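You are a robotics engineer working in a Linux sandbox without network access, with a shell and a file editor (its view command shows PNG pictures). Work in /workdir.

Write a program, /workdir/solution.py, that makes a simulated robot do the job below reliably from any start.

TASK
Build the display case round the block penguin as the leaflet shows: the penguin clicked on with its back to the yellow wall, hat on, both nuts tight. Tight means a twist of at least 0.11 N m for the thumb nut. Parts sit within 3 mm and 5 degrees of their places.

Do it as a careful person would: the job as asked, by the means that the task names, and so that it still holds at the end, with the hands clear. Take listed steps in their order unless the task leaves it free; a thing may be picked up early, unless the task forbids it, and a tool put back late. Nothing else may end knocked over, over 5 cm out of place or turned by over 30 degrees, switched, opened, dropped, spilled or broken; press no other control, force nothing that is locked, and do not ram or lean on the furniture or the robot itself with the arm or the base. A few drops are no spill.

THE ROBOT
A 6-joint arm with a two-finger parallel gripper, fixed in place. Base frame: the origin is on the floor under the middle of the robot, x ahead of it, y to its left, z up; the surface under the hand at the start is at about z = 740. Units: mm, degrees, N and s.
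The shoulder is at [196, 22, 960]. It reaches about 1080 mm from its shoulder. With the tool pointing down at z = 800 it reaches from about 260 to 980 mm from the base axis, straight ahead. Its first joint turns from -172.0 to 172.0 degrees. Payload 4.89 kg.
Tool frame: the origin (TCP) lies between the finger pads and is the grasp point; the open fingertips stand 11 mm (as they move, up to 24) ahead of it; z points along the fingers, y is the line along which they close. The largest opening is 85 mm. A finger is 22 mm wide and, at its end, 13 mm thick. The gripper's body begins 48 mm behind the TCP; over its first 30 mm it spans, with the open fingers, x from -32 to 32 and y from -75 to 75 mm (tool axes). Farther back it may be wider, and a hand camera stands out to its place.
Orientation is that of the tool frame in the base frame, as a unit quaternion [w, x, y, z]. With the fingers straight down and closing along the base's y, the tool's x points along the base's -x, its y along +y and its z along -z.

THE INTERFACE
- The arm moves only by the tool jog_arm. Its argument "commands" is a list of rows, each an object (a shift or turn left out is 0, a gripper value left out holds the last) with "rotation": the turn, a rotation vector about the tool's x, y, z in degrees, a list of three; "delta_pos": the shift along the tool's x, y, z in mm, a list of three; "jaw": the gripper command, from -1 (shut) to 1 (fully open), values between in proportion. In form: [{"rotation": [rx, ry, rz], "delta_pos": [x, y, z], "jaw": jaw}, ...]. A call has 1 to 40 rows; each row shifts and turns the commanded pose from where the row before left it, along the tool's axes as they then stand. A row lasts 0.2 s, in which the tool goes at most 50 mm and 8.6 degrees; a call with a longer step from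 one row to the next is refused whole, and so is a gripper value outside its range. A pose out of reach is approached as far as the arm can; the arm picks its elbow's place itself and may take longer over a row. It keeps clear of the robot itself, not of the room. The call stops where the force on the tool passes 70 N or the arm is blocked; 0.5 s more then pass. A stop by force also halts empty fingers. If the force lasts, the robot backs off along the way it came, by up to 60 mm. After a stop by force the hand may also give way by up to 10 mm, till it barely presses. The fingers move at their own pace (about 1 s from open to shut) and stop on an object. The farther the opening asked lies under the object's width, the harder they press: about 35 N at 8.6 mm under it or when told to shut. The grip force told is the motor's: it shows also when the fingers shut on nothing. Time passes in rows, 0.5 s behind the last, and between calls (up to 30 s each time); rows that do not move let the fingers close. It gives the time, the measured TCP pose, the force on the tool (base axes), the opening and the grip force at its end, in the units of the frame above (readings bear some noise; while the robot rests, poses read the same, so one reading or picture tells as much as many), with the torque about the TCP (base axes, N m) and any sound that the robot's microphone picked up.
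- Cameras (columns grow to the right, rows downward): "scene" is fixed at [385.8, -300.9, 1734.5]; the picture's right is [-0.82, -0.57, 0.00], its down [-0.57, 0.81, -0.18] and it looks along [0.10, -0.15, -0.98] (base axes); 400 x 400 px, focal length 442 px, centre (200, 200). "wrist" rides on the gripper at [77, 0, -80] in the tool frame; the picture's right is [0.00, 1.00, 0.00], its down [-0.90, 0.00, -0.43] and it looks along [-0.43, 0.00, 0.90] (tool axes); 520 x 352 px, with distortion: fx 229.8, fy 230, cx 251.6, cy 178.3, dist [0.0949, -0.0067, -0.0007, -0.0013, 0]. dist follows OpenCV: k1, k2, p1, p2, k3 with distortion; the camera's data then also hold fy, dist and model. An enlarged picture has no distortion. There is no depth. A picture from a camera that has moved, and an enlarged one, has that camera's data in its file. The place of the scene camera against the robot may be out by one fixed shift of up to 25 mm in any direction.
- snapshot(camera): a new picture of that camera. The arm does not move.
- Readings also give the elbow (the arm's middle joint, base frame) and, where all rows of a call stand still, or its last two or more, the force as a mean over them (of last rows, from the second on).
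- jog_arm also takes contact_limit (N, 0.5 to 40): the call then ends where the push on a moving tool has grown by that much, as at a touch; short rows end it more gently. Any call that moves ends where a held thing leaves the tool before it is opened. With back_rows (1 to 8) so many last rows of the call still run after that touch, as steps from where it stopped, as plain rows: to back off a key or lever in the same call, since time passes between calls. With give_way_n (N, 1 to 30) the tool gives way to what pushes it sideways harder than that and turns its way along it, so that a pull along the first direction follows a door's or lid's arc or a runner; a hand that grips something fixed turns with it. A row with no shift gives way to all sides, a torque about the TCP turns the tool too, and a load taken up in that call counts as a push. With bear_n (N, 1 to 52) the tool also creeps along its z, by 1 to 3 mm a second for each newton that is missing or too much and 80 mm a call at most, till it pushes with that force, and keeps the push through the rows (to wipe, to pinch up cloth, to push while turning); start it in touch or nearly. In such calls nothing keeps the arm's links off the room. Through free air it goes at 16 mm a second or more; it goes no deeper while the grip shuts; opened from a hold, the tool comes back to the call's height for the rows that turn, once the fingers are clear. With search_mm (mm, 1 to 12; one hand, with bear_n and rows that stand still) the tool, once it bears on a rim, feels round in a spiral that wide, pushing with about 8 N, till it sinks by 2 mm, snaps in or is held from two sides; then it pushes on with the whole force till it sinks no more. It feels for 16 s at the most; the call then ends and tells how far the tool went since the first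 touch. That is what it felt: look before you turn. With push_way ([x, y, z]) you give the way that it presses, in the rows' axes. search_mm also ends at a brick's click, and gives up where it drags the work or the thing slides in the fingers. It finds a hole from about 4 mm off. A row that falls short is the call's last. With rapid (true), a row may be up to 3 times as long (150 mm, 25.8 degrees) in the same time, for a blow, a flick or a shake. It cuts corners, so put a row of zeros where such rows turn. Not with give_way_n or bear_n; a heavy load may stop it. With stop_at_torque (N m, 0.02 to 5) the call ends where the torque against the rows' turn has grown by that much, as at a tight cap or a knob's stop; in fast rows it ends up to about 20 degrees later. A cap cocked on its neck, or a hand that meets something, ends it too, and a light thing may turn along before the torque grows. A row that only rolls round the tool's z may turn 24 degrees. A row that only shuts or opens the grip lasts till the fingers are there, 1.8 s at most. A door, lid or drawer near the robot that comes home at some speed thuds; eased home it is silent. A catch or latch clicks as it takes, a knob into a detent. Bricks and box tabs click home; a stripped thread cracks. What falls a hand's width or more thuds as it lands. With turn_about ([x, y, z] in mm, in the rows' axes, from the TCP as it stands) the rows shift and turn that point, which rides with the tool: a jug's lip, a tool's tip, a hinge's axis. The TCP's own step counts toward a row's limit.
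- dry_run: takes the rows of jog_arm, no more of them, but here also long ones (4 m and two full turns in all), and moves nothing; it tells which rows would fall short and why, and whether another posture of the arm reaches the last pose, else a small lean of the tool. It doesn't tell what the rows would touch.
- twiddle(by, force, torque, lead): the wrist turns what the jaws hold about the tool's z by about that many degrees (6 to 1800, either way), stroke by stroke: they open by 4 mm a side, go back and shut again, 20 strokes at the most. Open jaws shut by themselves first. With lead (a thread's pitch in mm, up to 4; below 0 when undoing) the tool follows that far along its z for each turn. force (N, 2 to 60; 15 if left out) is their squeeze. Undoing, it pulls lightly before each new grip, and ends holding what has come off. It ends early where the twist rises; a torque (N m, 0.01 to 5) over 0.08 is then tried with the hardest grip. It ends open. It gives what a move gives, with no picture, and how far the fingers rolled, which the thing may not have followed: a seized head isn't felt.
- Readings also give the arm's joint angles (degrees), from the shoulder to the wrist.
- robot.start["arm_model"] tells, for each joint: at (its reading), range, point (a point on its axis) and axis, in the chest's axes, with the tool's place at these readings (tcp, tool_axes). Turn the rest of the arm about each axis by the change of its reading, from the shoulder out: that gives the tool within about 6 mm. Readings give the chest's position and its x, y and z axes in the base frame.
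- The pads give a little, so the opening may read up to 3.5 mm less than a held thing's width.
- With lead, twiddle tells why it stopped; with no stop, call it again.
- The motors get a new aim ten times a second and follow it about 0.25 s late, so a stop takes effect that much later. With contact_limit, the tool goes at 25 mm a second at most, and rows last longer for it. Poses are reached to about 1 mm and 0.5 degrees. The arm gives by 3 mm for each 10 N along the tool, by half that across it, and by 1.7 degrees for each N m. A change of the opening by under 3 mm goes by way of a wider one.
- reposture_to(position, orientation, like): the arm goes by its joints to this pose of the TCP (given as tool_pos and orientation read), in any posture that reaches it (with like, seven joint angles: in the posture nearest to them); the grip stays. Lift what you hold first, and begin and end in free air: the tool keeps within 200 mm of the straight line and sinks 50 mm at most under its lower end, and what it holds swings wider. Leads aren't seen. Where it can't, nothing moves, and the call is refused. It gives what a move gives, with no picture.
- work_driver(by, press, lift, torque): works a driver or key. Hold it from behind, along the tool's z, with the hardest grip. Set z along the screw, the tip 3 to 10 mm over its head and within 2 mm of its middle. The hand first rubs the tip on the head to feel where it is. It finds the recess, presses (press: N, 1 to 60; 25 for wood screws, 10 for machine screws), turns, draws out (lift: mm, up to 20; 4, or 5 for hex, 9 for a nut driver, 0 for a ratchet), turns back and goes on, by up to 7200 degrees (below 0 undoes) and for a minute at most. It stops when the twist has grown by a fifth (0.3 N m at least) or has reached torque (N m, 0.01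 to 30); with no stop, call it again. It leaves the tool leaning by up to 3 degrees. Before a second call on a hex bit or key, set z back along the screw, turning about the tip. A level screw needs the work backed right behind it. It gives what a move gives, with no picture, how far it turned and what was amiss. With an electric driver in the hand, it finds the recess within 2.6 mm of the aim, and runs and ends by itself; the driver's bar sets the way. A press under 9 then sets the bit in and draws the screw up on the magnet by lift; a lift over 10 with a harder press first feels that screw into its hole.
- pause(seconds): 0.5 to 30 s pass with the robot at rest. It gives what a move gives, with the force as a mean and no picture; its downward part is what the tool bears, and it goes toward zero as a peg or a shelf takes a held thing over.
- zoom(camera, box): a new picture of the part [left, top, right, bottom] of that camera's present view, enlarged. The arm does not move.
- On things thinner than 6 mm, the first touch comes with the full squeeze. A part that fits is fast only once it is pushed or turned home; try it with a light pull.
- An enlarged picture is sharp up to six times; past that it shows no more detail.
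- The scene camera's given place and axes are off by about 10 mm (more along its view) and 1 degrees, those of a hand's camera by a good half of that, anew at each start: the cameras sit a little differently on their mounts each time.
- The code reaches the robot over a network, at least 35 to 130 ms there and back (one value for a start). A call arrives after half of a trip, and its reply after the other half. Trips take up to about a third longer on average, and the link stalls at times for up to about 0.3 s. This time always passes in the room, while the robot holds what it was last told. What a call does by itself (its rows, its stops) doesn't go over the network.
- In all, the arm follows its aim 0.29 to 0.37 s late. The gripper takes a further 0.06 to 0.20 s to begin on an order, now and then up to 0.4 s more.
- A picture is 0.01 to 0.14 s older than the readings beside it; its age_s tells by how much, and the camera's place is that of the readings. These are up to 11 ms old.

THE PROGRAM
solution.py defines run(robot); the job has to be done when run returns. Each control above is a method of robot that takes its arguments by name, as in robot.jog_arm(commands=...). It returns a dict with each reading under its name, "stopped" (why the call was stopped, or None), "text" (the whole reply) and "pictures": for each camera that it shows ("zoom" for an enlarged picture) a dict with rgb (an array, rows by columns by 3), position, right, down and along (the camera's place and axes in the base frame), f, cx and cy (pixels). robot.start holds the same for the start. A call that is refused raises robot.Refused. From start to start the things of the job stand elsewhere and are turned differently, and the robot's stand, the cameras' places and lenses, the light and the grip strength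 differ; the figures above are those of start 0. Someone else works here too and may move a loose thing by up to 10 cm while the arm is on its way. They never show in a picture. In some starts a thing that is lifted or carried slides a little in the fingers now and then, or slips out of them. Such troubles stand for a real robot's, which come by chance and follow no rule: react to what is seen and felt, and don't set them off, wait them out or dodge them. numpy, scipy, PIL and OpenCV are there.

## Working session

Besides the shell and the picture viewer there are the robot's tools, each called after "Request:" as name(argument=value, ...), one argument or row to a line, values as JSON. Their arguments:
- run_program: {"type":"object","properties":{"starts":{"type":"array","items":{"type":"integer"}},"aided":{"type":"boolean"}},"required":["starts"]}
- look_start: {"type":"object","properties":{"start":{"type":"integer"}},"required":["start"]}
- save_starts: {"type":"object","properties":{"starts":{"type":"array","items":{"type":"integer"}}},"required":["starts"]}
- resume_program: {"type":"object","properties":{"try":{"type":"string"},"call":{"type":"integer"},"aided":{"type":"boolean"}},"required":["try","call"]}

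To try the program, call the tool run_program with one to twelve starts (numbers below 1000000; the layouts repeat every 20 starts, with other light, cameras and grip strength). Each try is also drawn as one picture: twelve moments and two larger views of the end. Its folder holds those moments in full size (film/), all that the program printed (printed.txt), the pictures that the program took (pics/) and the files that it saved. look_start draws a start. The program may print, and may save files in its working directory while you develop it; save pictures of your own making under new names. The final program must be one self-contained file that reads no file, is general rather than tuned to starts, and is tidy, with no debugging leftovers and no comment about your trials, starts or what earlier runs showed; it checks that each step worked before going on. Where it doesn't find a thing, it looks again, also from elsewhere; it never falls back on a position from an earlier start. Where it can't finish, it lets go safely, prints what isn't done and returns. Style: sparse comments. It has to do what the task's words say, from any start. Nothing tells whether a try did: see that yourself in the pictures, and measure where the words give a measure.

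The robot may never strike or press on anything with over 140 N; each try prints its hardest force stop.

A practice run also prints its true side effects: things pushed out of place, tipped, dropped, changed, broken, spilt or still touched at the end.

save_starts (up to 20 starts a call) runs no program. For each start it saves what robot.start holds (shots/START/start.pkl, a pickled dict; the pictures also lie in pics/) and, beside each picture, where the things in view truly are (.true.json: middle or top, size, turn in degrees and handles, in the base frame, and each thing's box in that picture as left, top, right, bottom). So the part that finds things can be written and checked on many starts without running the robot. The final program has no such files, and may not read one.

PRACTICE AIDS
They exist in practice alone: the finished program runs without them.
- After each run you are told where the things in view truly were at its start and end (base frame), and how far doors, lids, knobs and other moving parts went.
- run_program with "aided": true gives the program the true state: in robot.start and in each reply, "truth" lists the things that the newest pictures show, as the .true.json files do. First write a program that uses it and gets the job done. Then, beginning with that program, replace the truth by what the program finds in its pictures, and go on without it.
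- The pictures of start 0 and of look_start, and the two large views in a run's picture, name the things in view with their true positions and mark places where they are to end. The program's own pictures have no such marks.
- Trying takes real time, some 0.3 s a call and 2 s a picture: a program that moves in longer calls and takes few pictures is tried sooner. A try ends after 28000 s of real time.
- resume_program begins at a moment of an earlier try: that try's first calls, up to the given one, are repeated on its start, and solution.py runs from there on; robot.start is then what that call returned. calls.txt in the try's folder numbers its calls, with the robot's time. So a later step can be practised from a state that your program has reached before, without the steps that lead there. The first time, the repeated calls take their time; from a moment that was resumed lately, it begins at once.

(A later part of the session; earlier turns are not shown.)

```bash
cd /workdir && cat src/d_find.py src/e_arm.py
```

```text
# ---------------------------------------------------------------- finding things by colour

SHADES = dict(dark=0, gold=1, hole=1, red=2, wood=3, board=4, floor=4, white=4, peg=4, metal=5, pane=6)
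TELLING = np.array([1, 1, 1, 1, 0.3, 0.3, 1])


def ramp(x, zero, one):
    return np.clip((x - zero) / (one - zero), 0, 1)


def guess_white(view):
    pixels = view.smooth[::4, ::4].reshape(-1, 3)
    pixels = pixels[pixels.sum(1) > np.median(pixels.sum(1))]
    tint = np.ptp(pixels, axis=1) / pixels.max(1)
    return np.median(pixels[tint < np.percentile(tint, 40)], axis=0)


def silhouette(view, points, grow=0):
    mask = np.zeros(view.rgb.shape[:2], np.uint8)
    points = points[apply(inv(view.pose), points)[:, 2] > 5]
    if len(points) > 2:
        hull = cv2.convexHull(np.rint(np.clip(view.project(points), -4000, 4000)).astype(np.int32))
        cv2.fillConvexPoly(mask, hull, 1)
        if grow:
            cv2.polylines(mask, [hull], True, 1, 2 * grow + 1)
    return mask > 0


class Shades:
    """How much each pixel looks like each material, and where that is not owed to known things."""

    def __init__(self, view, white, known=(), held=()):
        self.view, self.blurs = view, {}
        c = view.smooth / white
        level = c.max(2) + 0.03
        warm, red = (c[..., 0] - c[..., 2]) / level, (c[..., 0] - c[..., 1]) / level
        plain, lit = ramp(np.abs(warm), 0.2, 0.1), ramp(level, 0.42, 0.6)
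        cyan = cv2.blur(0.41 * warm - red, (3, 3))
        grey = np.log(c.mean(2) + 0.05)
        slope = np.tensordot([1j, 1], np.gradient(grey - cv2.GaussianBlur(grey, (0, 0), 2.5)), 1)
        grain = ndimage.uniform_filter(slope ** 2 / (np.abs(slope) ** 2 + 0.012 ** 2), int(view.f / 40) | 1)
        self.grain = (grain / (np.abs(grain) + 1e-6)).astype(np.complex64).ravel()
        self.maps = np.array([
            (1 - lit) * ramp(warm, 0.5, 0.3),
            ramp(warm, 0.36, 0.5) * ramp(red, 0.45, 0.33) * ramp(level, 0.12, 0.25),
            ramp(red, 0.25, 0.42),
            ramp(warm, 0.1, 0.2) * ramp(warm, 0.6, 0.45) * ramp(level, 0.3, 0.5),
            plain * lit,
            ramp(np.abs(warm), 0.3, 0.2) * ramp(level, 0.2, 0.35) * ramp(np.abs(grain), 0.1, 0.5),
            ramp(level, 0.3, 0.45) * ramp(warm, 0.3, 0.2) * ramp(cyan - np.median(cyan), 0.007, 0.017)], np.float32)
        self.open = np.ones_like(self.maps)
        solids = [(apply(T, s.points), s.colour) for model, T in known for s in model.solids]
        for P, colour in sorted(solids, key=lambda s: s[0][:, 2].max() + 999 * (s[1] == 'pane')):
            if colour != 'pane':
                self.open[:, silhouette(view, P)] = np.ptp(P[:, 2]) < 30
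            near = silhouette(view, P, int(4 * view.f / np.linalg.norm(P[0] - view.eye)) + 1)
            self.open[SHADES[colour], near] = 0
            self.open[SHADES['metal'], near] *= colour == 'pane'
            if colour == 'floor':  # in shadow it comes close to dark
                self.maps[SHADES['dark'], near] *= ramp(level[near], 0.34, 0.24)
        for model, T in [(hand_model(round(view.opening), False), view.hand), *held]:
            for s in model.solids:
                self.open[:, silhouette(view, apply(T, s.points), 3)] = 0
        self.open[:, [0, -1]] = self.open[:, :, [0, -1]] = 0
        self.maps *= self.open

    def blurred(self, shade, size):
        if (shade, size) not in self.blurs:
            self.blurs[shade, size] = cv2.blur(self.maps[shade], (size, size)).ravel()
        return self.blurs[shade, size]

    def pixels(self, X):
        h, w = self.open.shape[1:]
        scale = self.view.f / np.maximum(X[..., 2], 1)
        u, v = (np.clip(X[..., k] * scale + self.view.c[k] + 0.5, 0, n - 1).astype(int) for k, n in enumerate((w, h)))
        return v * w + u


def match_board(shades, middle):
    """Matches the plain board, its racks and the wood round it to the picture laid flat."""
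    cell = 5.0
    plan = lattice(np.arange(-66, 67) * cell, np.arange(-37, 38) * cell)
    inset = (BOARD_HALF - np.abs(plan[..., :2])).min(2)
    pattern = np.where(inset < 0, -1, np.where(inset < 30, 1, 0.2))
    to_rack = RACKS.depth(plan.reshape(-1, 3) + [0, 0, 5])[:, RACKS.colours == 'wood'].min(1).reshape(inset.shape)
    pattern = np.where(to_rack < 2.5, -4, np.where(to_rack < 16, 2.4, pattern))
    ground = lattice(np.arange(-126, 127) * cell, np.arange(-97, 98) * cell)
    plain = (shades.maps[SHADES['board']] - shades.maps[SHADES['wood']]).ravel()
    found = []
    for yaw in range(0, 360, 3):
        T = shift(*middle) @ turn(z=yaw)
        flat = plain[shades.pixels(apply(inv(shades.view.pose) @ T, ground))]
        _, score, _, at = cv2.minMaxLoc(cv2.matchTemplate(flat, pattern.astype(np.float32), cv2.TM_CCORR))
        found.append((score / np.abs(pattern).sum(), T @ shift(*(np.array(at) - 60) * cell)))
    return max(found, key=lambda f: f[0])


class Appearance:
    """A model's surface points with their shades, and for many ways of seeing it their weights and a rim round it."""

    def __init__(self, model):
        spacing = np.sqrt(len(model.surface(model.radius / 8)[0]) / 400) * model.radius / 8
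        points, normals, colours = model.surface(spacing)
        z, angle = np.linspace(-0.995, 0.995, 160), np.arange(160) * 2.39996
        self.ways = np.c_[np.sqrt(1 - z ** 2) * np.cos(angle), np.sqrt(1 - z ** 2) * np.sin(angle), z]
        eyes = model.centre + 9 * model.radius * self.ways
        weights = np.array([np.maximum(normals @ way, 0) * (model.cast(eye, points + 0.1 * normals).min(1) > 1)
                            for way, eye in zip(self.ways, eyes)], np.float32)
        self.points, self.shade = points.astype(np.float32), np.array([SHADES[c] for c in colours])
        which = np.unique(colours, return_inverse=True)[1]
        weights *= TELLING[self.shade] / np.sqrt(np.bincount(which, weights.mean(0))[which] + 0.1)
        weights *= (self.shade != SHADES['metal']) | (np.abs(normals[:, 2]) < 0.5)
        self.weights, self.main = weights, np.bincount(self.shade, weights.sum(0)).argmax()
        self.rims = np.array([self.rim(model, way) for way in self.ways], np.float32)

    @staticmethod
    def rim(model, way, count=24):
        across = unit(np.cross(way, [0.6, 0.8, 0]))
        loop = model.corners[ConvexHull(model.corners @ np.c_[across, np.cross(way, across)]).vertices]
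        sides = np.roll(loop, -1, 0) - loop
        ends = np.cumsum(np.linalg.norm(np.cross(sides, way), axis=1))
        at = np.interp((np.arange(count) + 0.5) / count * ends[-1], np.r_[0, ends], np.arange(len(loop) + 1))
        k = at.astype(int)
        return loop[k] + sides[k] * (at - k)[:, None] + unit(np.cross(sides[k], way)) * (4 + model.radius / 15)


appearance = functools.cache(Appearance)


def likeness(model, poses, shades):
    """For each pose, how well the colours agree with the model and end round it (0 to 1)."""
    if len(poses) > 3000:
        return np.concatenate([likeness(model, poses[i:i + 3000], shades) for i in range(0, len(poses), 3000)])
    look = appearance(model)
    agree, seen, whole, spill = np.zeros((4, len(poses)))
    for s in shades:
        M = (inv(s.view.pose) @ poses).astype(np.float32)
        R, p = M[:, :3, :3].transpose(0, 2, 1), M[:, None, :3, 3]
        centre = model.centre @ R + p[:, 0]
        way = (np.einsum('nij,nj->ni', R, -centre) @ look.ways.T).argmax(1)
        at = s.pixels(look.points @ R + p)
        value, w = s.maps.ravel()[at + look.shade * s.grain.size], look.weights[way]
        if model is POST:  # it is told by the lines that run along it
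            axis = unit(R[:, 2, :2] - centre[:, :2] / centre[:, 2:] * R[:, 2, 2:]) @ [1, -1j]
            value = value * np.maximum(-(s.grain[at] * axis[:, None].astype(np.complex64) ** 2).real, 0) ** 2
        if model is PENGUIN:  # its beak and feet tell how it lies
            value = value - 3 * (look.shade != SHADES['gold']) * s.maps[SHADES['gold']].ravel()[at]
        shown = (w * s.open.ravel()[at + look.shade * s.grain.size]).sum(1)
        agree, seen, whole = agree + (w * value).sum(1), seen + shown, whole + w.sum(1) / len(shades)
        spill += shown * s.maps[look.main].ravel()[s.pixels(look.rims[way] @ R + p)].mean(1)
    return (agree - 0.7 * spill) / np.maximum(seen, 0.7 * whole)


def polish(model, T, shades, sigma, rounds=6):
    """The best pose near T by a shrinking random search; sigma is in the base's axes."""
    rng = np.random.default_rng(0)
    pool, sigma = T[None], np.array(sigma, float)
    for _ in range(rounds):
        tries = pool[rng.integers(len(pool), size=200)]
        steps = rng.normal(size=(200, 6)) * sigma
        centres = tries[:, :3, :3] @ model.centre + tries[:, :3, 3] + steps[:, :3]
        tries[:, :3, :3] = rot(steps[:, 3:]) @ tries[:, :3, :3]
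        tries[:, :3, 3] = centres - tries[:, :3, :3] @ model.centre
        pool = np.vstack([pool, tries])
        score = likeness(model, pool, shades)
        pool, sigma = pool[np.argsort(-score)[:8]], sigma * 0.65
    return score.max(), pool[0]


def search(model, attitudes, spots, shades, count, tilt=0.0):
    """The best few different poses, with the model's middle over one of the spots (on their ground)."""
    main, poses = appearance(model).main, []
    for R in attitudes:
        middles = spots + [0, 0, ((model.centre - model.corners) @ R[2]).max()]
        promise = np.zeros(len(spots))
        for s in shades:
            size = int(model.radius * s.view.f / np.linalg.norm(spots.mean(0) - s.view.eye)) + 1
            promise += s.blurred(main, size)[s.pixels(apply(inv(s.view.pose), middles))]
        middles = middles[np.argsort(-promise)[:min(int((promise > 0.05).sum()), 30000 // len(attitudes))]]
        poses.append(np.tile(frame(R=R), (len(middles), 1, 1)))
        poses[-1][:, :3, 3] = middles - R @ model.centre
    poses, found, step = np.vstack(poses), [], model.radius / 10
    score = likeness(model, poses, shades) if len(poses) else []
    while len(found) < count and len(poses):
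        T = poses[score.argmax()]
        found.append(polish(model, T, shades, [step, step, 1 + tilt / 3, tilt, tilt, 8]))
        apart = np.linalg.norm((poses - T) @ [*model.centre, 1], axis=1) > 0.6 * model.radius
        apart |= (poses[:, :3, :3] * T[:3, :3]).sum((1, 2)) < 2.7
        poses, score = poses[apart], score[apart]
    return sorted(found, key=lambda f: -f[0])


# ---------------------------------------------------------------- the arm and its camera

DOWN = frame(R=np.diag([-1.0, 1.0, -1.0]))
WRIST_BACK, WRIST_RANGE, SPAN = 242.0, 168.0, 797.0


class Failed(Exception):
    pass


class Stuck(Exception):
    """Trying again would not help."""


class Moved(Failed):
    """The plinth is not where it was."""


def facing(p, heading, pitch=0.0):
    """The hand pointing down with its camera looking along heading; pitch raises the view."""
    return shift(*p) @ turn(z=heading) @ DOWN @ turn(y=-pitch)


def raised(T, dz):
    return shift(z=dz) @ T


def lean_of(T):
    return np.degrees(np.arccos(np.clip(-T[2, 2], -1, 1)))


def jaw_for(opening):
    return float(np.clip(opening / 42.5 - 1, -1, 1))


class Arm:
    def __init__(self, robot):
        self.robot = robot
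        self.read(robot.start)
        self.aim = self.at.copy()
        model = robot.start['arm_model']
        self.pivot = np.array(model['point'][0][:2])
        self.side = (np.array(model['tcp'][:2]) - self.pivot) @ model['axis'][1][:2]
        self.shoulder_height = robot.start['chest position'][2]

    def read(self, reply):
        w, x, y, z = reply['orientation']
        self.at = frame(reply['tool_pos'], Rotation.from_quat([x, y, z, w]).as_matrix())
        self.opening, self.stopped = reply['grip_width'], reply['stopped']
        self.force, self.squeeze = np.array(reply.get('mean force', reply['force'])), reply['grip_force']
        self.heard = str(reply.get('heard') or '')
        return reply

    def unrolled(self, p, way):
        """The hand at p, pointing that way, with the last joint at zero."""
        x, y = (p - WRIST_BACK * way)[:2] - self.pivot
        angle = np.arctan2(y, x) - np.arcsin(np.clip(self.side / np.hypot(x, y), -1, 1))
        axis = np.array([-np.sin(angle), np.cos(angle), 0])
        along = unit(axis - way * (axis @ way))
        return frame(p, np.c_[np.cross(along, way), along, way])

    def roll(self, T):
        return yaw_of(inv(self.unrolled(T[:3, 3], T[:3, 2])) @ T)

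    def stretch(self, T):
        """How far the arm's upper two links have to span."""
        wrist = apply(self.unrolled(T[:3, 3], T[:3, 2]), [100, 0, -WRIST_BACK])
        out = np.sqrt(max(((wrist[:2] - self.pivot) ** 2).sum() - self.side ** 2, 0))
        return np.hypot(out, wrist[2] - self.shoulder_height)

    def reaches(self, T):
        return abs(self.roll(T)) < WRIST_RANGE and 200 < self.stretch(T) < SPAN

    def rows(self, start, goal, step):
        """Rows along a straight line, on which the last joint keeps within its range."""
        ends = np.array([[*T[:3, 3], *T[:3, 2], self.roll(T)] for T in (start, goal)])
        for count in itertools.count(int(max(gap(start, goal) / step, np.ptp(ends[:, 6]) / 12)) + 1):
            poses = [self.unrolled(s[:3], unit(s[3:6])) @ turn(z=s[6]) for s in np.linspace(*ends, count + 1)]
            steps = [inv(a) @ b for a, b in zip(poses, poses[1:])]
            if max(np.linalg.norm(rotvec(D)) for D in steps) < 8.4:
                return [dict(delta_pos=D[:3, 3].tolist(), rotation=rotvec(D).tolist()) for D in steps]

    def move(self, *poses, step=40.0, settle=1, opening=None, **options):
        """Goes through the poses; False if the arm was stopped on the way."""
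        rows = [row for a, b in zip((self.aim, *poses), poses) for row in self.rows(a, b, step)]
        rows += [{}] * settle
        if opening is not None:
            rows[0]['jaw'] = jaw_for(opening)
        heard = ''
        for i in range(0, len(rows), 40):
            self.read(self.robot.jog_arm(commands=rows[i:i + 40], **options))
            heard += self.heard
            if self.stopped:
                break
        self.heard = heard
        self.aim = self.at.copy() if self.stopped or 'bear_n' in options else poses[-1].copy()
        return not self.stopped

    def grip(self, opening):
        self.read(self.robot.jog_arm(commands=[dict(jaw=jaw_for(opening)), {}, {}]))


class Camera:
    """The wrist camera: on_hand is its stated mount, error what calibration adds to that."""

    def __init__(self, robot, arm):
        self.robot, self.arm = robot, arm
        self.lens = robot.start['pictures']['wrist']
        self.on_hand, self.readings = inv(arm.at) @ stated_pose(self.lens), 1
        self.error, self.blank = np.eye(4), View(self.lens, self, arm.opening)

    @property
    def mount(self):
        return self.on_hand @ self.error

    def pose_for(self, target, distance, heading, pitch=0.0):
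        """The hand's pose that puts the target on the camera's axis."""
        T = facing((0, 0, 0), heading, pitch)
        return shift(*(target - apply(T @ self.mount, [0, 0, distance]))) @ T

    def preview(self, hand, opening):
        view = copy.copy(self.blank)
        view.stated, view.opening = hand @ self.on_hand, opening
        return view

    def shoot(self, points=None, margin=6.0):
        """An enlarged picture that takes in these points, or the whole view."""
        lens, arm = self.lens, self.arm
        size = np.array(lens['rgb'].shape[1::-1], float)
        low, high = 0 * size, size
        if points is not None:
            X = apply(inv(arm.at @ self.mount), points)
            X[:, 2] = np.maximum(X[:, 2], 20)
            xy = X[:, :2] / X[:, 2:]
            r2 = np.minimum((xy ** 2).sum(1, keepdims=True), 2)
            uv = xy * (1 + lens['dist'][0] * r2 + lens['dist'][1] * r2 ** 2) * lens['f'] + [lens['cx'], lens['cy']]
            pad = margin * lens['f'] / X[:, 2:]
            low, high = np.clip((uv - pad).min(0), 0, size), np.clip((uv + pad).max(0), 0, size)
        half = size / 2 * np.clip(((high - low) / size).max(), 1 / 6, 0.96)
        middle = np.clip((low + high) / 2, half, size - half)
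        reply = self.robot.zoom(camera='wrist', box=[int(round(v)) for v in (*(middle - half), *(middle + half))])
        view = View(reply['pictures']['zoom'], self, arm.opening)
        if self.readings < 12:
            self.readings += 1
            D = inv(view.hand) @ arm.at
            self.on_hand = frame(-D[:3, 3] / self.readings, rot(-rotvec(D) / self.readings)) @ self.on_hand
        arm.aim = view.hand  # a picture tells the hand's pose more finely than the arm's readings do
        return view
```

```bash
cd /workdir && cat src/f_bench.py
```

```text
# ---------------------------------------------------------------- keeping track of what is where

ALOFT, OPEN = 175.0, 85
SYMMETRY = {PLINTH: 360, PENGUIN: 360, HAT: 90, POST: 90, PANE: 180, LID: 90, NUT: 15}
FALLS = {PLINTH: [], HAT: [(90, 0), (180, 0), (150, 0)],
         PENGUIN: [(0, 90), (0, -90), (180, 0)] + [(s * tilt, 0) for s in (-1, 1) for tilt in (65, 90, 115)],
         POST: [(90, 0), (70, 0), (45, 0), (20, 0)], PANE: [(0, 90)] + [(tilt, 0) for tilt in range(15, 91, 15)],
         LID: [(25, 0), (-25, 0), (0, 25), (0, -25), (160, 0)], NUT: [(90, 0), (180, 0)]}
SEARCH_ORDER = [LID, PLINTH, HAT, PENGUIN, NUT, POST, PANE]
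FAINT, LEAST_SHARE = (POST, PANE), {POST: 0.72, PANE: 0.72, PENGUIN: 0.57, HAT: 0.4}


def attitudes(model, fallen):
    """The ways the model may stand, and with fallen also lie or lean."""
    return ([rot([0, 0, yaw]) for yaw in range(0, SYMMETRY[model], 15)]
            + [rot([0, 0, yaw]) @ rot([*tilt, 0]) for tilt in FALLS[model] * fallen for yaw in range(0, 360, 15)])


def level_pivot(model, T):
    """The model's middle with the base's axes, in the model's frame."""
    return inv(T) @ shift(*apply(T, model.centre))


def distance(model, T, U):
    return np.linalg.norm((T - U) @ [*model.centre, 1])


class Part:
    def __init__(self, name, model, seat=None, entry=0.0):
        """seat is its place on the plinth, entry the height above that at which it engages."""
        self.name, self.model, self.seat, self.entry = name, model, seat, entry
        self.T = self.near = self.doubted = None
        self.placed = self.fallen = False

    def lose(self, near=None):
        self.T, self.near, self.fallen = None, apply(self.T, self.model.centre) if near is None else near, True


class Bench:
    def __init__(self, robot):
        self.robot, self.arm = robot, Arm(robot)
        self.camera = Camera(robot, self.arm)
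        self.plinth = Part('plinth', PLINTH)
        sides = dict(left=-CORNER, right=CORNER)
        self.parts = [
            Part('penguin', PENGUIN, shift(z=FLOOR + 1), PEG), Part('hat', HAT, shift(z=FLOOR + 1 + HEAD), PEG),
            *[Part(f'{side} post', POST, shift(x, -CORNER, BASE), ROD_TOP - BASE) for side, x in sides.items()],
            *[Part(f'{side} pane', PANE, shift(x, 0, BASE) @ turn(z=90), POST_TOP - BASE) for side, x in sides.items()],
            Part('front pane', PANE, shift(0, -CORNER, BASE), POST_TOP - BASE),
            Part('lid', LID, shift(z=POST_TOP), ROD_TOP - POST_TOP),
            *[Part(f'{side} nut', NUT, shift(x, -CORNER, LID_TOP), ROD_TOP - LID_TOP) for side, x in sides.items()]]
        self.lid = self.parts[-3]
        self.board = self.white = None
        self.held = self.hold = None

    def things(self, *without):
        return [(RACKS, self.board)] + [(p.model, p.T) for p in (self.plinth, *self.parts)
                                        if p.T is not None and p is not self.held and p not in without]

    def load(self, hand):
        return [(self.held.model, hand @ self.hold)] if self.held else []

    def blockers(self, hand, *without):
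        return [t for t in self.things(*without) + self.load(hand) * (self.held not in without) if t[0] is not PANE]

    def set_pose(self, part, T):
        if part is self.plinth and part.T is not None:
            for p in self.parts:
                if p.T is not None and np.abs((inv(part.T) @ p.T)[:2, 3]).max() < 55:
                    p.T = T @ inv(part.T) @ p.T
        part.T = T

    def case(self):
        return CLOSED if self.lid.placed else PLINTH

    def stations(self, model):
        return [self.board @ shift(*p) for p in {POST: PINS, PANE: SLOTS}.get(model, [])]

    # ------------------------------------------------------------ getting about

    def aloft(self, T, extra=0.0):
        lowest = min(apply(U, m.corners)[:, 2].min() for m, U in [(hand_model(0), T), *self.load(T)])
        T = raised(T, max(0, self.board[2, 3] + ALOFT + extra - lowest))
        for _ in range(12):
            if self.arm.stretch(T) > SPAN:
                T = shift(*-10 * unit(T[:2, 3])) @ T
        return T

    def possible(self, T, opening):
        """Whether the arm reaches the pose and keeps off the table and what stands round the board."""
        def clear(P, U):
            return (KEEP_OUT.depth(apply(inv(self.board) @ U, P)).min(0) > [2.3, 2.3, 5, 5]).all()

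        hand = hand_model(opening)
        return (clear(hand.corners, T) and self.arm.reaches(T) and clear(hand.skin, T)
                and clear(WRIST.corners, self.arm.unrolled(T[:3, 3], T[:3, 2])))

    def first_possible(self, poses):
        return itertools.islice((T for T in poses if self.possible(T, OPEN)), 1)

    def travel(self, goal, opening=None):
        arm = self.arm
        extra = 25.0 * (arm.aim[:3, 2] @ goal[:3, 2] < 0.9 and self.held is not None)
        up, over = self.aloft(arm.aim, extra), self.aloft(goal, extra)
        if not (arm.move(up, step=20, settle=0) and arm.move(over, settle=3, opening=opening)
                and (gap(over, goal) < 0.1 or arm.move(goal, step=5, contact_limit=8))):
            raise Failed(arm.stopped)

    def view_pose(self, target, heading, pitch, distance=200.0):
        T = self.camera.pose_for(target, distance, heading, pitch)
        way = (T @ self.camera.mount)[:3, 2]
        return shift(*way * (self.aloft(T)[2, 3] - T[2, 3] + 0.2) / way[2]) @ T

    def look(self, T, points=None, margin=6.0):
        self.travel(T, None if self.held else OPEN)
        return self.camera.shoot(points, margin)

    def sight(self, hand, opening, model, T, others):
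        return len(visible_edges(model, T, self.camera.preview(hand, opening), others, 'board')[0])

    def close_views(self, model, T, points, margin, part=None, count=2):
        """Pictures of the model's place from ways that differ and are little hidden."""
        opening, middle = round(self.arm.opening) if self.held else OPEN, apply(T, model.centre)
        poses = [self.view_pose(middle, heading, pitch) for heading in range(0, 360, 30) for pitch in (-14, 6)]
        poses = [U for U in poses if self.possible(U, opening)]
        seen = np.array([self.sight(U, opening, model, T, self.blockers(U, part)) for U in poses], float)
        views = []
        while len(views) < count and poses:
            rolls = np.array([abs(self.arm.roll(U) - self.arm.roll(self.arm.aim)) for U in poses])
            views.append(self.look(poses[np.argmax(seen * (1 - rolls / 900))], points, margin))
            other = [(U @ self.camera.mount)[:3, 2] @ views[-1].pose[:3, 2] < 0.88 for U in poses]
            poses, seen = list(itertools.compress(poses, other)), seen[other]
        return views

    # ------------------------------------------------------------ finding things

    def find_board(self):
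        scene, level = self.robot.start['pictures']['scene'], 748.0
        middle = scene['position'] + scene['along'] * (level - scene['position'][2]) / scene['along'][2]
        heading = np.degrees(np.arctan2(middle[1], middle[0]))
        for aside in (0, 200, -200):
            target = apply(shift(*middle) @ turn(z=heading), [-50, aside, 0])
            self.arm.move(self.camera.pose_for(target, 480, heading, -14), settle=3, opening=OPEN)
            view = self.camera.shoot()
            score, self.board = match_board(Shades(view, guess_white(view)), target)
            if score > 0.3:
                spots = view.project(apply(self.board, lattice(range(-280, 281, 20), range(-140, 141, 20))))
                self.white = np.median(sample(view.smooth, spots)[view.inside(spots)], axis=0)
                views = self.wide_views(0)
                fit = fit_edges(BOARD, self.board, views, [10, 10, 8, 0, 0, 2], 20, ground='wood')
                self.board = fit_edges(BOARD, fit.T, views, [4, 4, 4, 0, 0, 1], 8, ground='wood').T
                if fit.good(0.35):
                    return views
        raise Stuck('the work board was not found')

    def wide_views(self, attempt, xs=(-220, 0, 220)):
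        heading, y = [(90, 30), (-60, -30), (-120, -30), (30, 0), (150, 0)][attempt % 5]
        views = []
        for x in xs:
            poses = [self.view_pose(apply(self.board, [x, y, 0]), yaw_of(self.board) + h, -14, 350)
                     for h in (heading, heading + 30, heading - 30, 90)]
            views += [self.look(T) for T in self.first_possible(poses)]
        return views

    def spots(self, xs, ys):
        """Points of a lattice in the board's frame, on the board or on the table beside it."""
        P = lattice(xs, ys).reshape(-1, 3)
        P[(np.abs(P[:, :2]) > BOARD_HALF).any(1), 2] = -BOARD_THICK
        return apply(self.board, P)

    def spots_round(self, middle, reach, step, fallen):
        """Places round a point; what has fallen may also lie on other things or on top of the case."""
        x, y = apply(inv(self.board), middle)[:2]
        spots = self.spots(np.arange(x - reach, x + reach, step), np.arange(y - reach, y + reach, step))
        on_case = np.abs(apply(inv(self.plinth.T), spots)[:, :2]).max(1) < 75
        return np.vstack([spots, spots + [0, 0, FLOOR - 2], spots[on_case] + [0, 0, LID_TOP]]) if fallen else spots

    def shades(self, views, known):
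        return [Shades(v, self.white, known, self.load(v.hand)) for v in views]

    def shape(self, part):
        """The part's model; for the plinth, with what is already on it."""
        on = [p for p in self.parts if p.placed and p.model is not PANE and part is self.plinth]
        solids = [Solid(apply(p.seat, s.points), s.colour) for p in on for s in p.model.solids]
        return Model(part.model.solids + solids, 1e3) if on else part.model

    def ways(self, part):
        """The part's attitudes; the closed case, alike from all sides, is taken to have turned little."""
        closed = part is self.plinth and self.lid.placed
        return [R for R in attitudes(part.model, part.fallen) if not closed or R[:, 0] @ part.T[:3, 0] > 0.8]

    def survey(self, views, missing=None, not_at=()):
        """Searches the pictures for every loose part that is not where it was."""
        loose = [p for p in (self.plinth, *self.parts) if not p.placed and p is not self.held]
        loose.sort(key=lambda p: SEARCH_ORDER.index(p.model))
        known, lost = [(p.model, p.T) for p in self.parts if p.placed and p.model is PANE], []
        for part in loose:
            model, trusted = self.shape(part), part.model in (PLINTH, *FAINT)
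            if part.T is not None and part is not missing and (
                    trusted or likeness(model, part.T[None], self.shades(views, known))[0] > 0.6):
                known.append((model, part.T))
            else:
                lost.append((part, model))
        for part, model in lost:
            step, side = model.radius / 4.5, 620 if part.fallen else 335
            spots = self.spots(np.arange(-side, side, step), np.arange(-200, 260 if part.fallen else 176, step))
            for T in not_at if part is missing else ():
                spots = spots[np.linalg.norm((spots - apply(T, model.centre))[:, :2], axis=1) > model.radius]
            found = search(model, self.ways(part), spots, self.shades(views, known), 8)
            if found and found[0][0] > 0.3:
                self.set_pose(part, found[0][1])
                known.append((model, part.T))

    def above_ground(self, model, T):
        """The height of the model's lowest point over the board or the table under it."""
        P = apply(inv(self.board) @ T, model.corners)
        return (P[:, 2] + BOARD_THICK * (np.abs(P[:, :2]) > BOARD_HALF).any(1)).min()

    def rest(self, model, T, slack=1.0):
        """The pose laid flat on the board or the table if it is nearly so, else None."""
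        up = T[:3, np.abs(T[2, :3]).argmax()]
        middle, lean = shift(*apply(T, model.centre)), np.degrees(np.cross(up * np.sign(up[2]), [0, 0, 1]))
        T = middle @ turn(*lean) @ inv(middle) @ T
        height = self.above_ground(model, T)
        propped = np.degrees(BOARD_THICK / 2 / model.half[np.abs(T[2, :3]) < 0.5].max())
        flat = np.linalg.norm(lean) < slack * max(0.55 * propped, 2.2) and abs(height) < slack * 2.5
        return raised(T, -height) if flat else None

    def variants(self, model, T):
        """Starting poses for an edge fit, from a rough pose of a fallen part."""
        poses = [T]
        if model is POST:
            level = np.degrees(np.arctan2(T[2, 1], T[2, 0]))
            poses = [T @ turn(z=level + roll) for roll in (0, 30, 60)]
        flats = [self.rest(model, U, 7) for U in poses[:1 if tilt_of(T) > 45 else 3]]
        if model is NUT:  # its colour tells nothing of how it lies
            flats += [shift(*apply(T, [0, 0, 9])) @ U @ shift(z=-9)
                      for U in (np.eye(4), turn(x=180), frame(R=T[:3, :3]) @ turn(x=180))]
        return poses + [U for U in flats if U is not None]

    def measure(self, part, starts, views, rough=False):
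        """The best edge fit from any of these poses."""
        model, others, fits = part.model, self.blockers(views[0].hand, part, self.held), []
        racked = model is PANE and not part.fallen
        for T in starts:
            pivot = level_pivot(model, T)
            if rough:
                T = fit_edges(model, T, views, [6, 6, 4, 5, 5, 5], 12, pivot, others).T
            fit = fit_edges(model, T, views, [3, 3, 0.3 if racked else 2, 3, 3, 4], 5, pivot, others)
            fits.append(fit_edges(model, fit.T, views, [1, 1, 0.3 if racked else 1, 2, 2, 2], 2, pivot, others))
        fit = max(fits, key=Fit.merit)
        flat = self.rest(model, fit.T)
        if flat is not None and not (model is PANE and tilt_of(flat) < 45):
            fit = fit_edges(model, flat, views, [1, 1, 0.3, 0, 0, 2], 2, level_pivot(model, flat), others)
        return fit

    def convincing(self, part, fit):
        """Whether the fit is good, not sunk in the ground, and not another part of the same kind."""
        apart = [distance(m, T, fit.T) > 9 for m, T in self.things(part) if m is part.model]
        sunk = part.fallen and self.above_ground(part.model, fit.T) < -2 - part.model.radius / 30
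        return fit.good(LEAST_SHARE.get(part.model, 0.5)) and all(apart) and not sunk

    def best_of(self, part, found, views):
        """The best edge fit from a search's finds, and from poses scattered round the best of these."""
        def rank(fit):
            return self.convincing(part, fit), fit.merit() * fit.share

        fits, rng = [], np.random.default_rng(0)
        for _, T in found:
            fits.append(self.measure(part, self.variants(part.model, T), views, True))
            if fits[-1].good(0.9, 100) and part.model in FAINT:
                break
        best = max(fits, key=rank, default=None)
        for _ in range(10):
            if best and best.good(0.33) and not best.good(LEAST_SHARE.get(part.model, 0.5) + 0.15):
                pivot, jolt = level_pivot(part.model, best.T), rng.normal(size=3) * part.model.radius / 12
                T = best.T @ pivot @ frame(jolt, rot(rng.normal(size=3) * 7)) @ inv(pivot)
                best = max(best, self.measure(part, [T], views, True), key=rank)
        return best

    def examine(self, part, just_seen=False):
        """Looks closely where the part is thought to be; True if it is there."""
        views = self.close_views(part.model, part.T, apply(part.T, part.model.corners), 22, part)
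        if not views:
            return False
        fit = self.measure(part, [part.T], views)
        confirmed = just_seen and fit.good(0.55) and distance(part.model, fit.T, part.T) < 3
        if not fit.good(0.8) or part.model is PENGUIN:
            shades = self.shades(views, self.things(part, *(self.parts if part is self.plinth else [])))
            spots = self.spots_round(apply(part.T, part.model.centre), 29, 3.5, part.fallen)
            found = search(self.shape(part), self.ways(part), spots, shades, 5, 8)
            if part.fallen:
                fit = self.best_of(part, [(0, fit.T)] + found[:3], views)
            else:
                fit = self.measure(part, [fit.T] + [T for _, T in found], views)
        if self.convincing(part, fit):
            self.set_pose(part, fit.T)
        return self.convincing(part, fit) or confirmed

    def hunt(self, part, middle):
        """Searches round a point for the part, however it may lie."""
        model, T, part.fallen = part.model, shift(*middle[:2], self.board[2, 3]), True
        views = self.close_views(PATCH, T, apply(T, box(110, 110, (0, 60)).points), 0, part, 3)
        if not views:
            return False
        spots = self.spots_round(middle, 130, max(model.radius / 7, 4), True)
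        found = search(model, self.ways(part), spots, self.shades(views, self.things(part)), 6, 12)
        fit = self.best_of(part, [f for f in found[:4] if f[0] > 0.25], views)
        part.T = fit.T if fit and fit.good(0.6 if model in FAINT else 0.35) else None
        return part.T is not None and self.examine(part, self.convincing(part, fit))

    def track_plinth(self, views):
        """Follows the plinth as it is nudged."""
        plinth = self.plinth
        others = self.blockers(views[0].hand, plinth, *[self.lid] * self.lid.placed)
        fit = fit_edges(self.case(), plinth.T, views, [0.7, 0.7, 0, 0, 0, 0.5], 1.5, others=others)
        if not fit.good(0.7, 30):
            wider = fit_edges(self.case(), plinth.T, views, [2, 2, 0, 0, 0, 1.5], 5, others=others)
            fit = wider if wider.merit() > 1.25 * fit.merit() else fit
        if fit.good(0.5, 30):
            self.set_pose(plinth, fit.T)
        elif fit.count > 30 * fit.share or not fit.count:
            raise Moved('the plinth has moved')

    def locate(self, part):
        """Finds the part where it was, else round there, else anywhere on and by the board."""
        if part.T is not None:
            if self.examine(part):
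                return
            part.near = apply(part.T, part.model.centre)
        if part.near is not None and (part.fallen or part.model in FAINT) and self.hunt(part, part.near):
            return
        not_at = []
        for attempt in range(0 if part.model in FAINT else 3):
            self.survey(self.wide_views(attempt, range(-440, 441, 220) if part.fallen else (-220, 0, 220)), part, not_at)
            if part.T is not None and self.examine(part):
                return
            not_at += [part.T] * (part.T is not None)
            part.fallen |= attempt > 0 and part is not self.plinth
        tiles = list(self.spots(np.linspace(-280, 280, 5), (-90, 90))) * (part is not self.plinth)
        if part.near is not None:
            tiles.sort(key=lambda p: np.linalg.norm(p - part.near))
        if not any(self.hunt(part, middle) for middle in tiles):
            raise Stuck(f'the {part.name} was not found')

    def look_round(self, part):
        """Brings the other loose parts up to date, and those next to this one closely."""
        T = part.T
        self.survey(self.wide_views(0))
        part.T = T
        for other in self.parts:
            if other is not part and not other.placed and other.T is not None and gap(other.T, T) < 110:
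                self.examine(other)

    def swap(self, part):
        """Makes the next loose part of the same kind stand for this one; taking that may free this one too."""
        alike = [p for p in self.parts if p.model is part.model and not p.placed]
        states = [(p.T, p.near, p.fallen) for p in alike]
        for p, state in zip(alike, states[1:] + states[:1]):
            p.T, p.near, p.fallen = state

    def calibrate(self, wide):
        """Corrects the camera's mount from pictures of the plinth taken in many attitudes."""
        plinth, views, board_pixel = self.plinth, [], wide[0].project(self.board[:3, 3])
        middle = apply(plinth.T, [0, 0, 55])
        outward = np.degrees(np.arctan2(middle[1], middle[0]))
        for heading, pitch, aside in ((0, 22, 0), (0, -26, 0), (-80, -22, 90), (-80, 12, -70), (-150, -5, 0),
                                      (80, -22, -90), (100, 12, 50)):
            poses = [self.aloft(self.view_pose(middle, outward + heading + h, pitch) @ shift(y=aside))
                     for h in (0, 25, -25, 50, -50)]
            views += [self.look(T, apply(plinth.T, PLINTH.corners), 18) for T in self.first_possible(poses)]
        others = self.blockers(None, plinth)
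        fits = [(fit_edges(PLINTH, plinth.T, [v], [8, 8, 8, 0, 0, 3], 18, others=others), v) for v in views]
        fits = [(fit.T, v) for fit, v in fits if fit.good(0.6, 200)]
        if len(fits) < 4:
            return False
        # each picture shows the plinth displaced by the mount's error, turned as the camera is
        A = np.vstack([np.c_[np.eye(3), -v.pose[:3, :3]] for _, v in fits] + [0.1 * np.eye(6)[3:]])
        x = np.linalg.lstsq(A, np.concatenate([T[:3, 3] for T, _ in fits] + [np.zeros(3)]), rcond=None)[0]
        self.camera.error, T = shift(*x[3:]), frame(x[:3], fits[0][0][:3, :3])
        for reach in (6, 1.5):
            fit = fit_edges(PLINTH, T, [v for _, v in fits], [6, 6, 8, 0, 0, 3], reach, others=others, calibrate=True)
            T = fit.T
        if not fit.good(0.65, 500):
            self.camera.error = np.eye(4)
            return False
        plinth.T, self.board[:3, 3] = T, wide[0].on_plane(board_pixel, T[2, 3])
        for reach in (15, 4):
            self.board = fit_edges(BOARD, self.board, wide, [6, 6, 0, 0, 0, 1], reach, ground='wood').T
        return True

    def reset_parts(self):
        stations = {model: iter(self.stations(model)) for model in SYMMETRY}
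        for part in self.parts:
            part.T = next(stations[part.model], None)

    def take_stock(self):
        views, not_at = self.find_board(), []
        for attempt in range(1, 5):
            self.reset_parts()
            self.survey(views, self.plinth, not_at[1:])
            if self.plinth.T is not None and self.calibrate(views):
                self.reset_parts()
                return self.survey(views)
            not_at += [self.plinth.T] * (self.plinth.T is not None)
            views = self.wide_views(attempt)
        raise Stuck('the plinth was not found')
```

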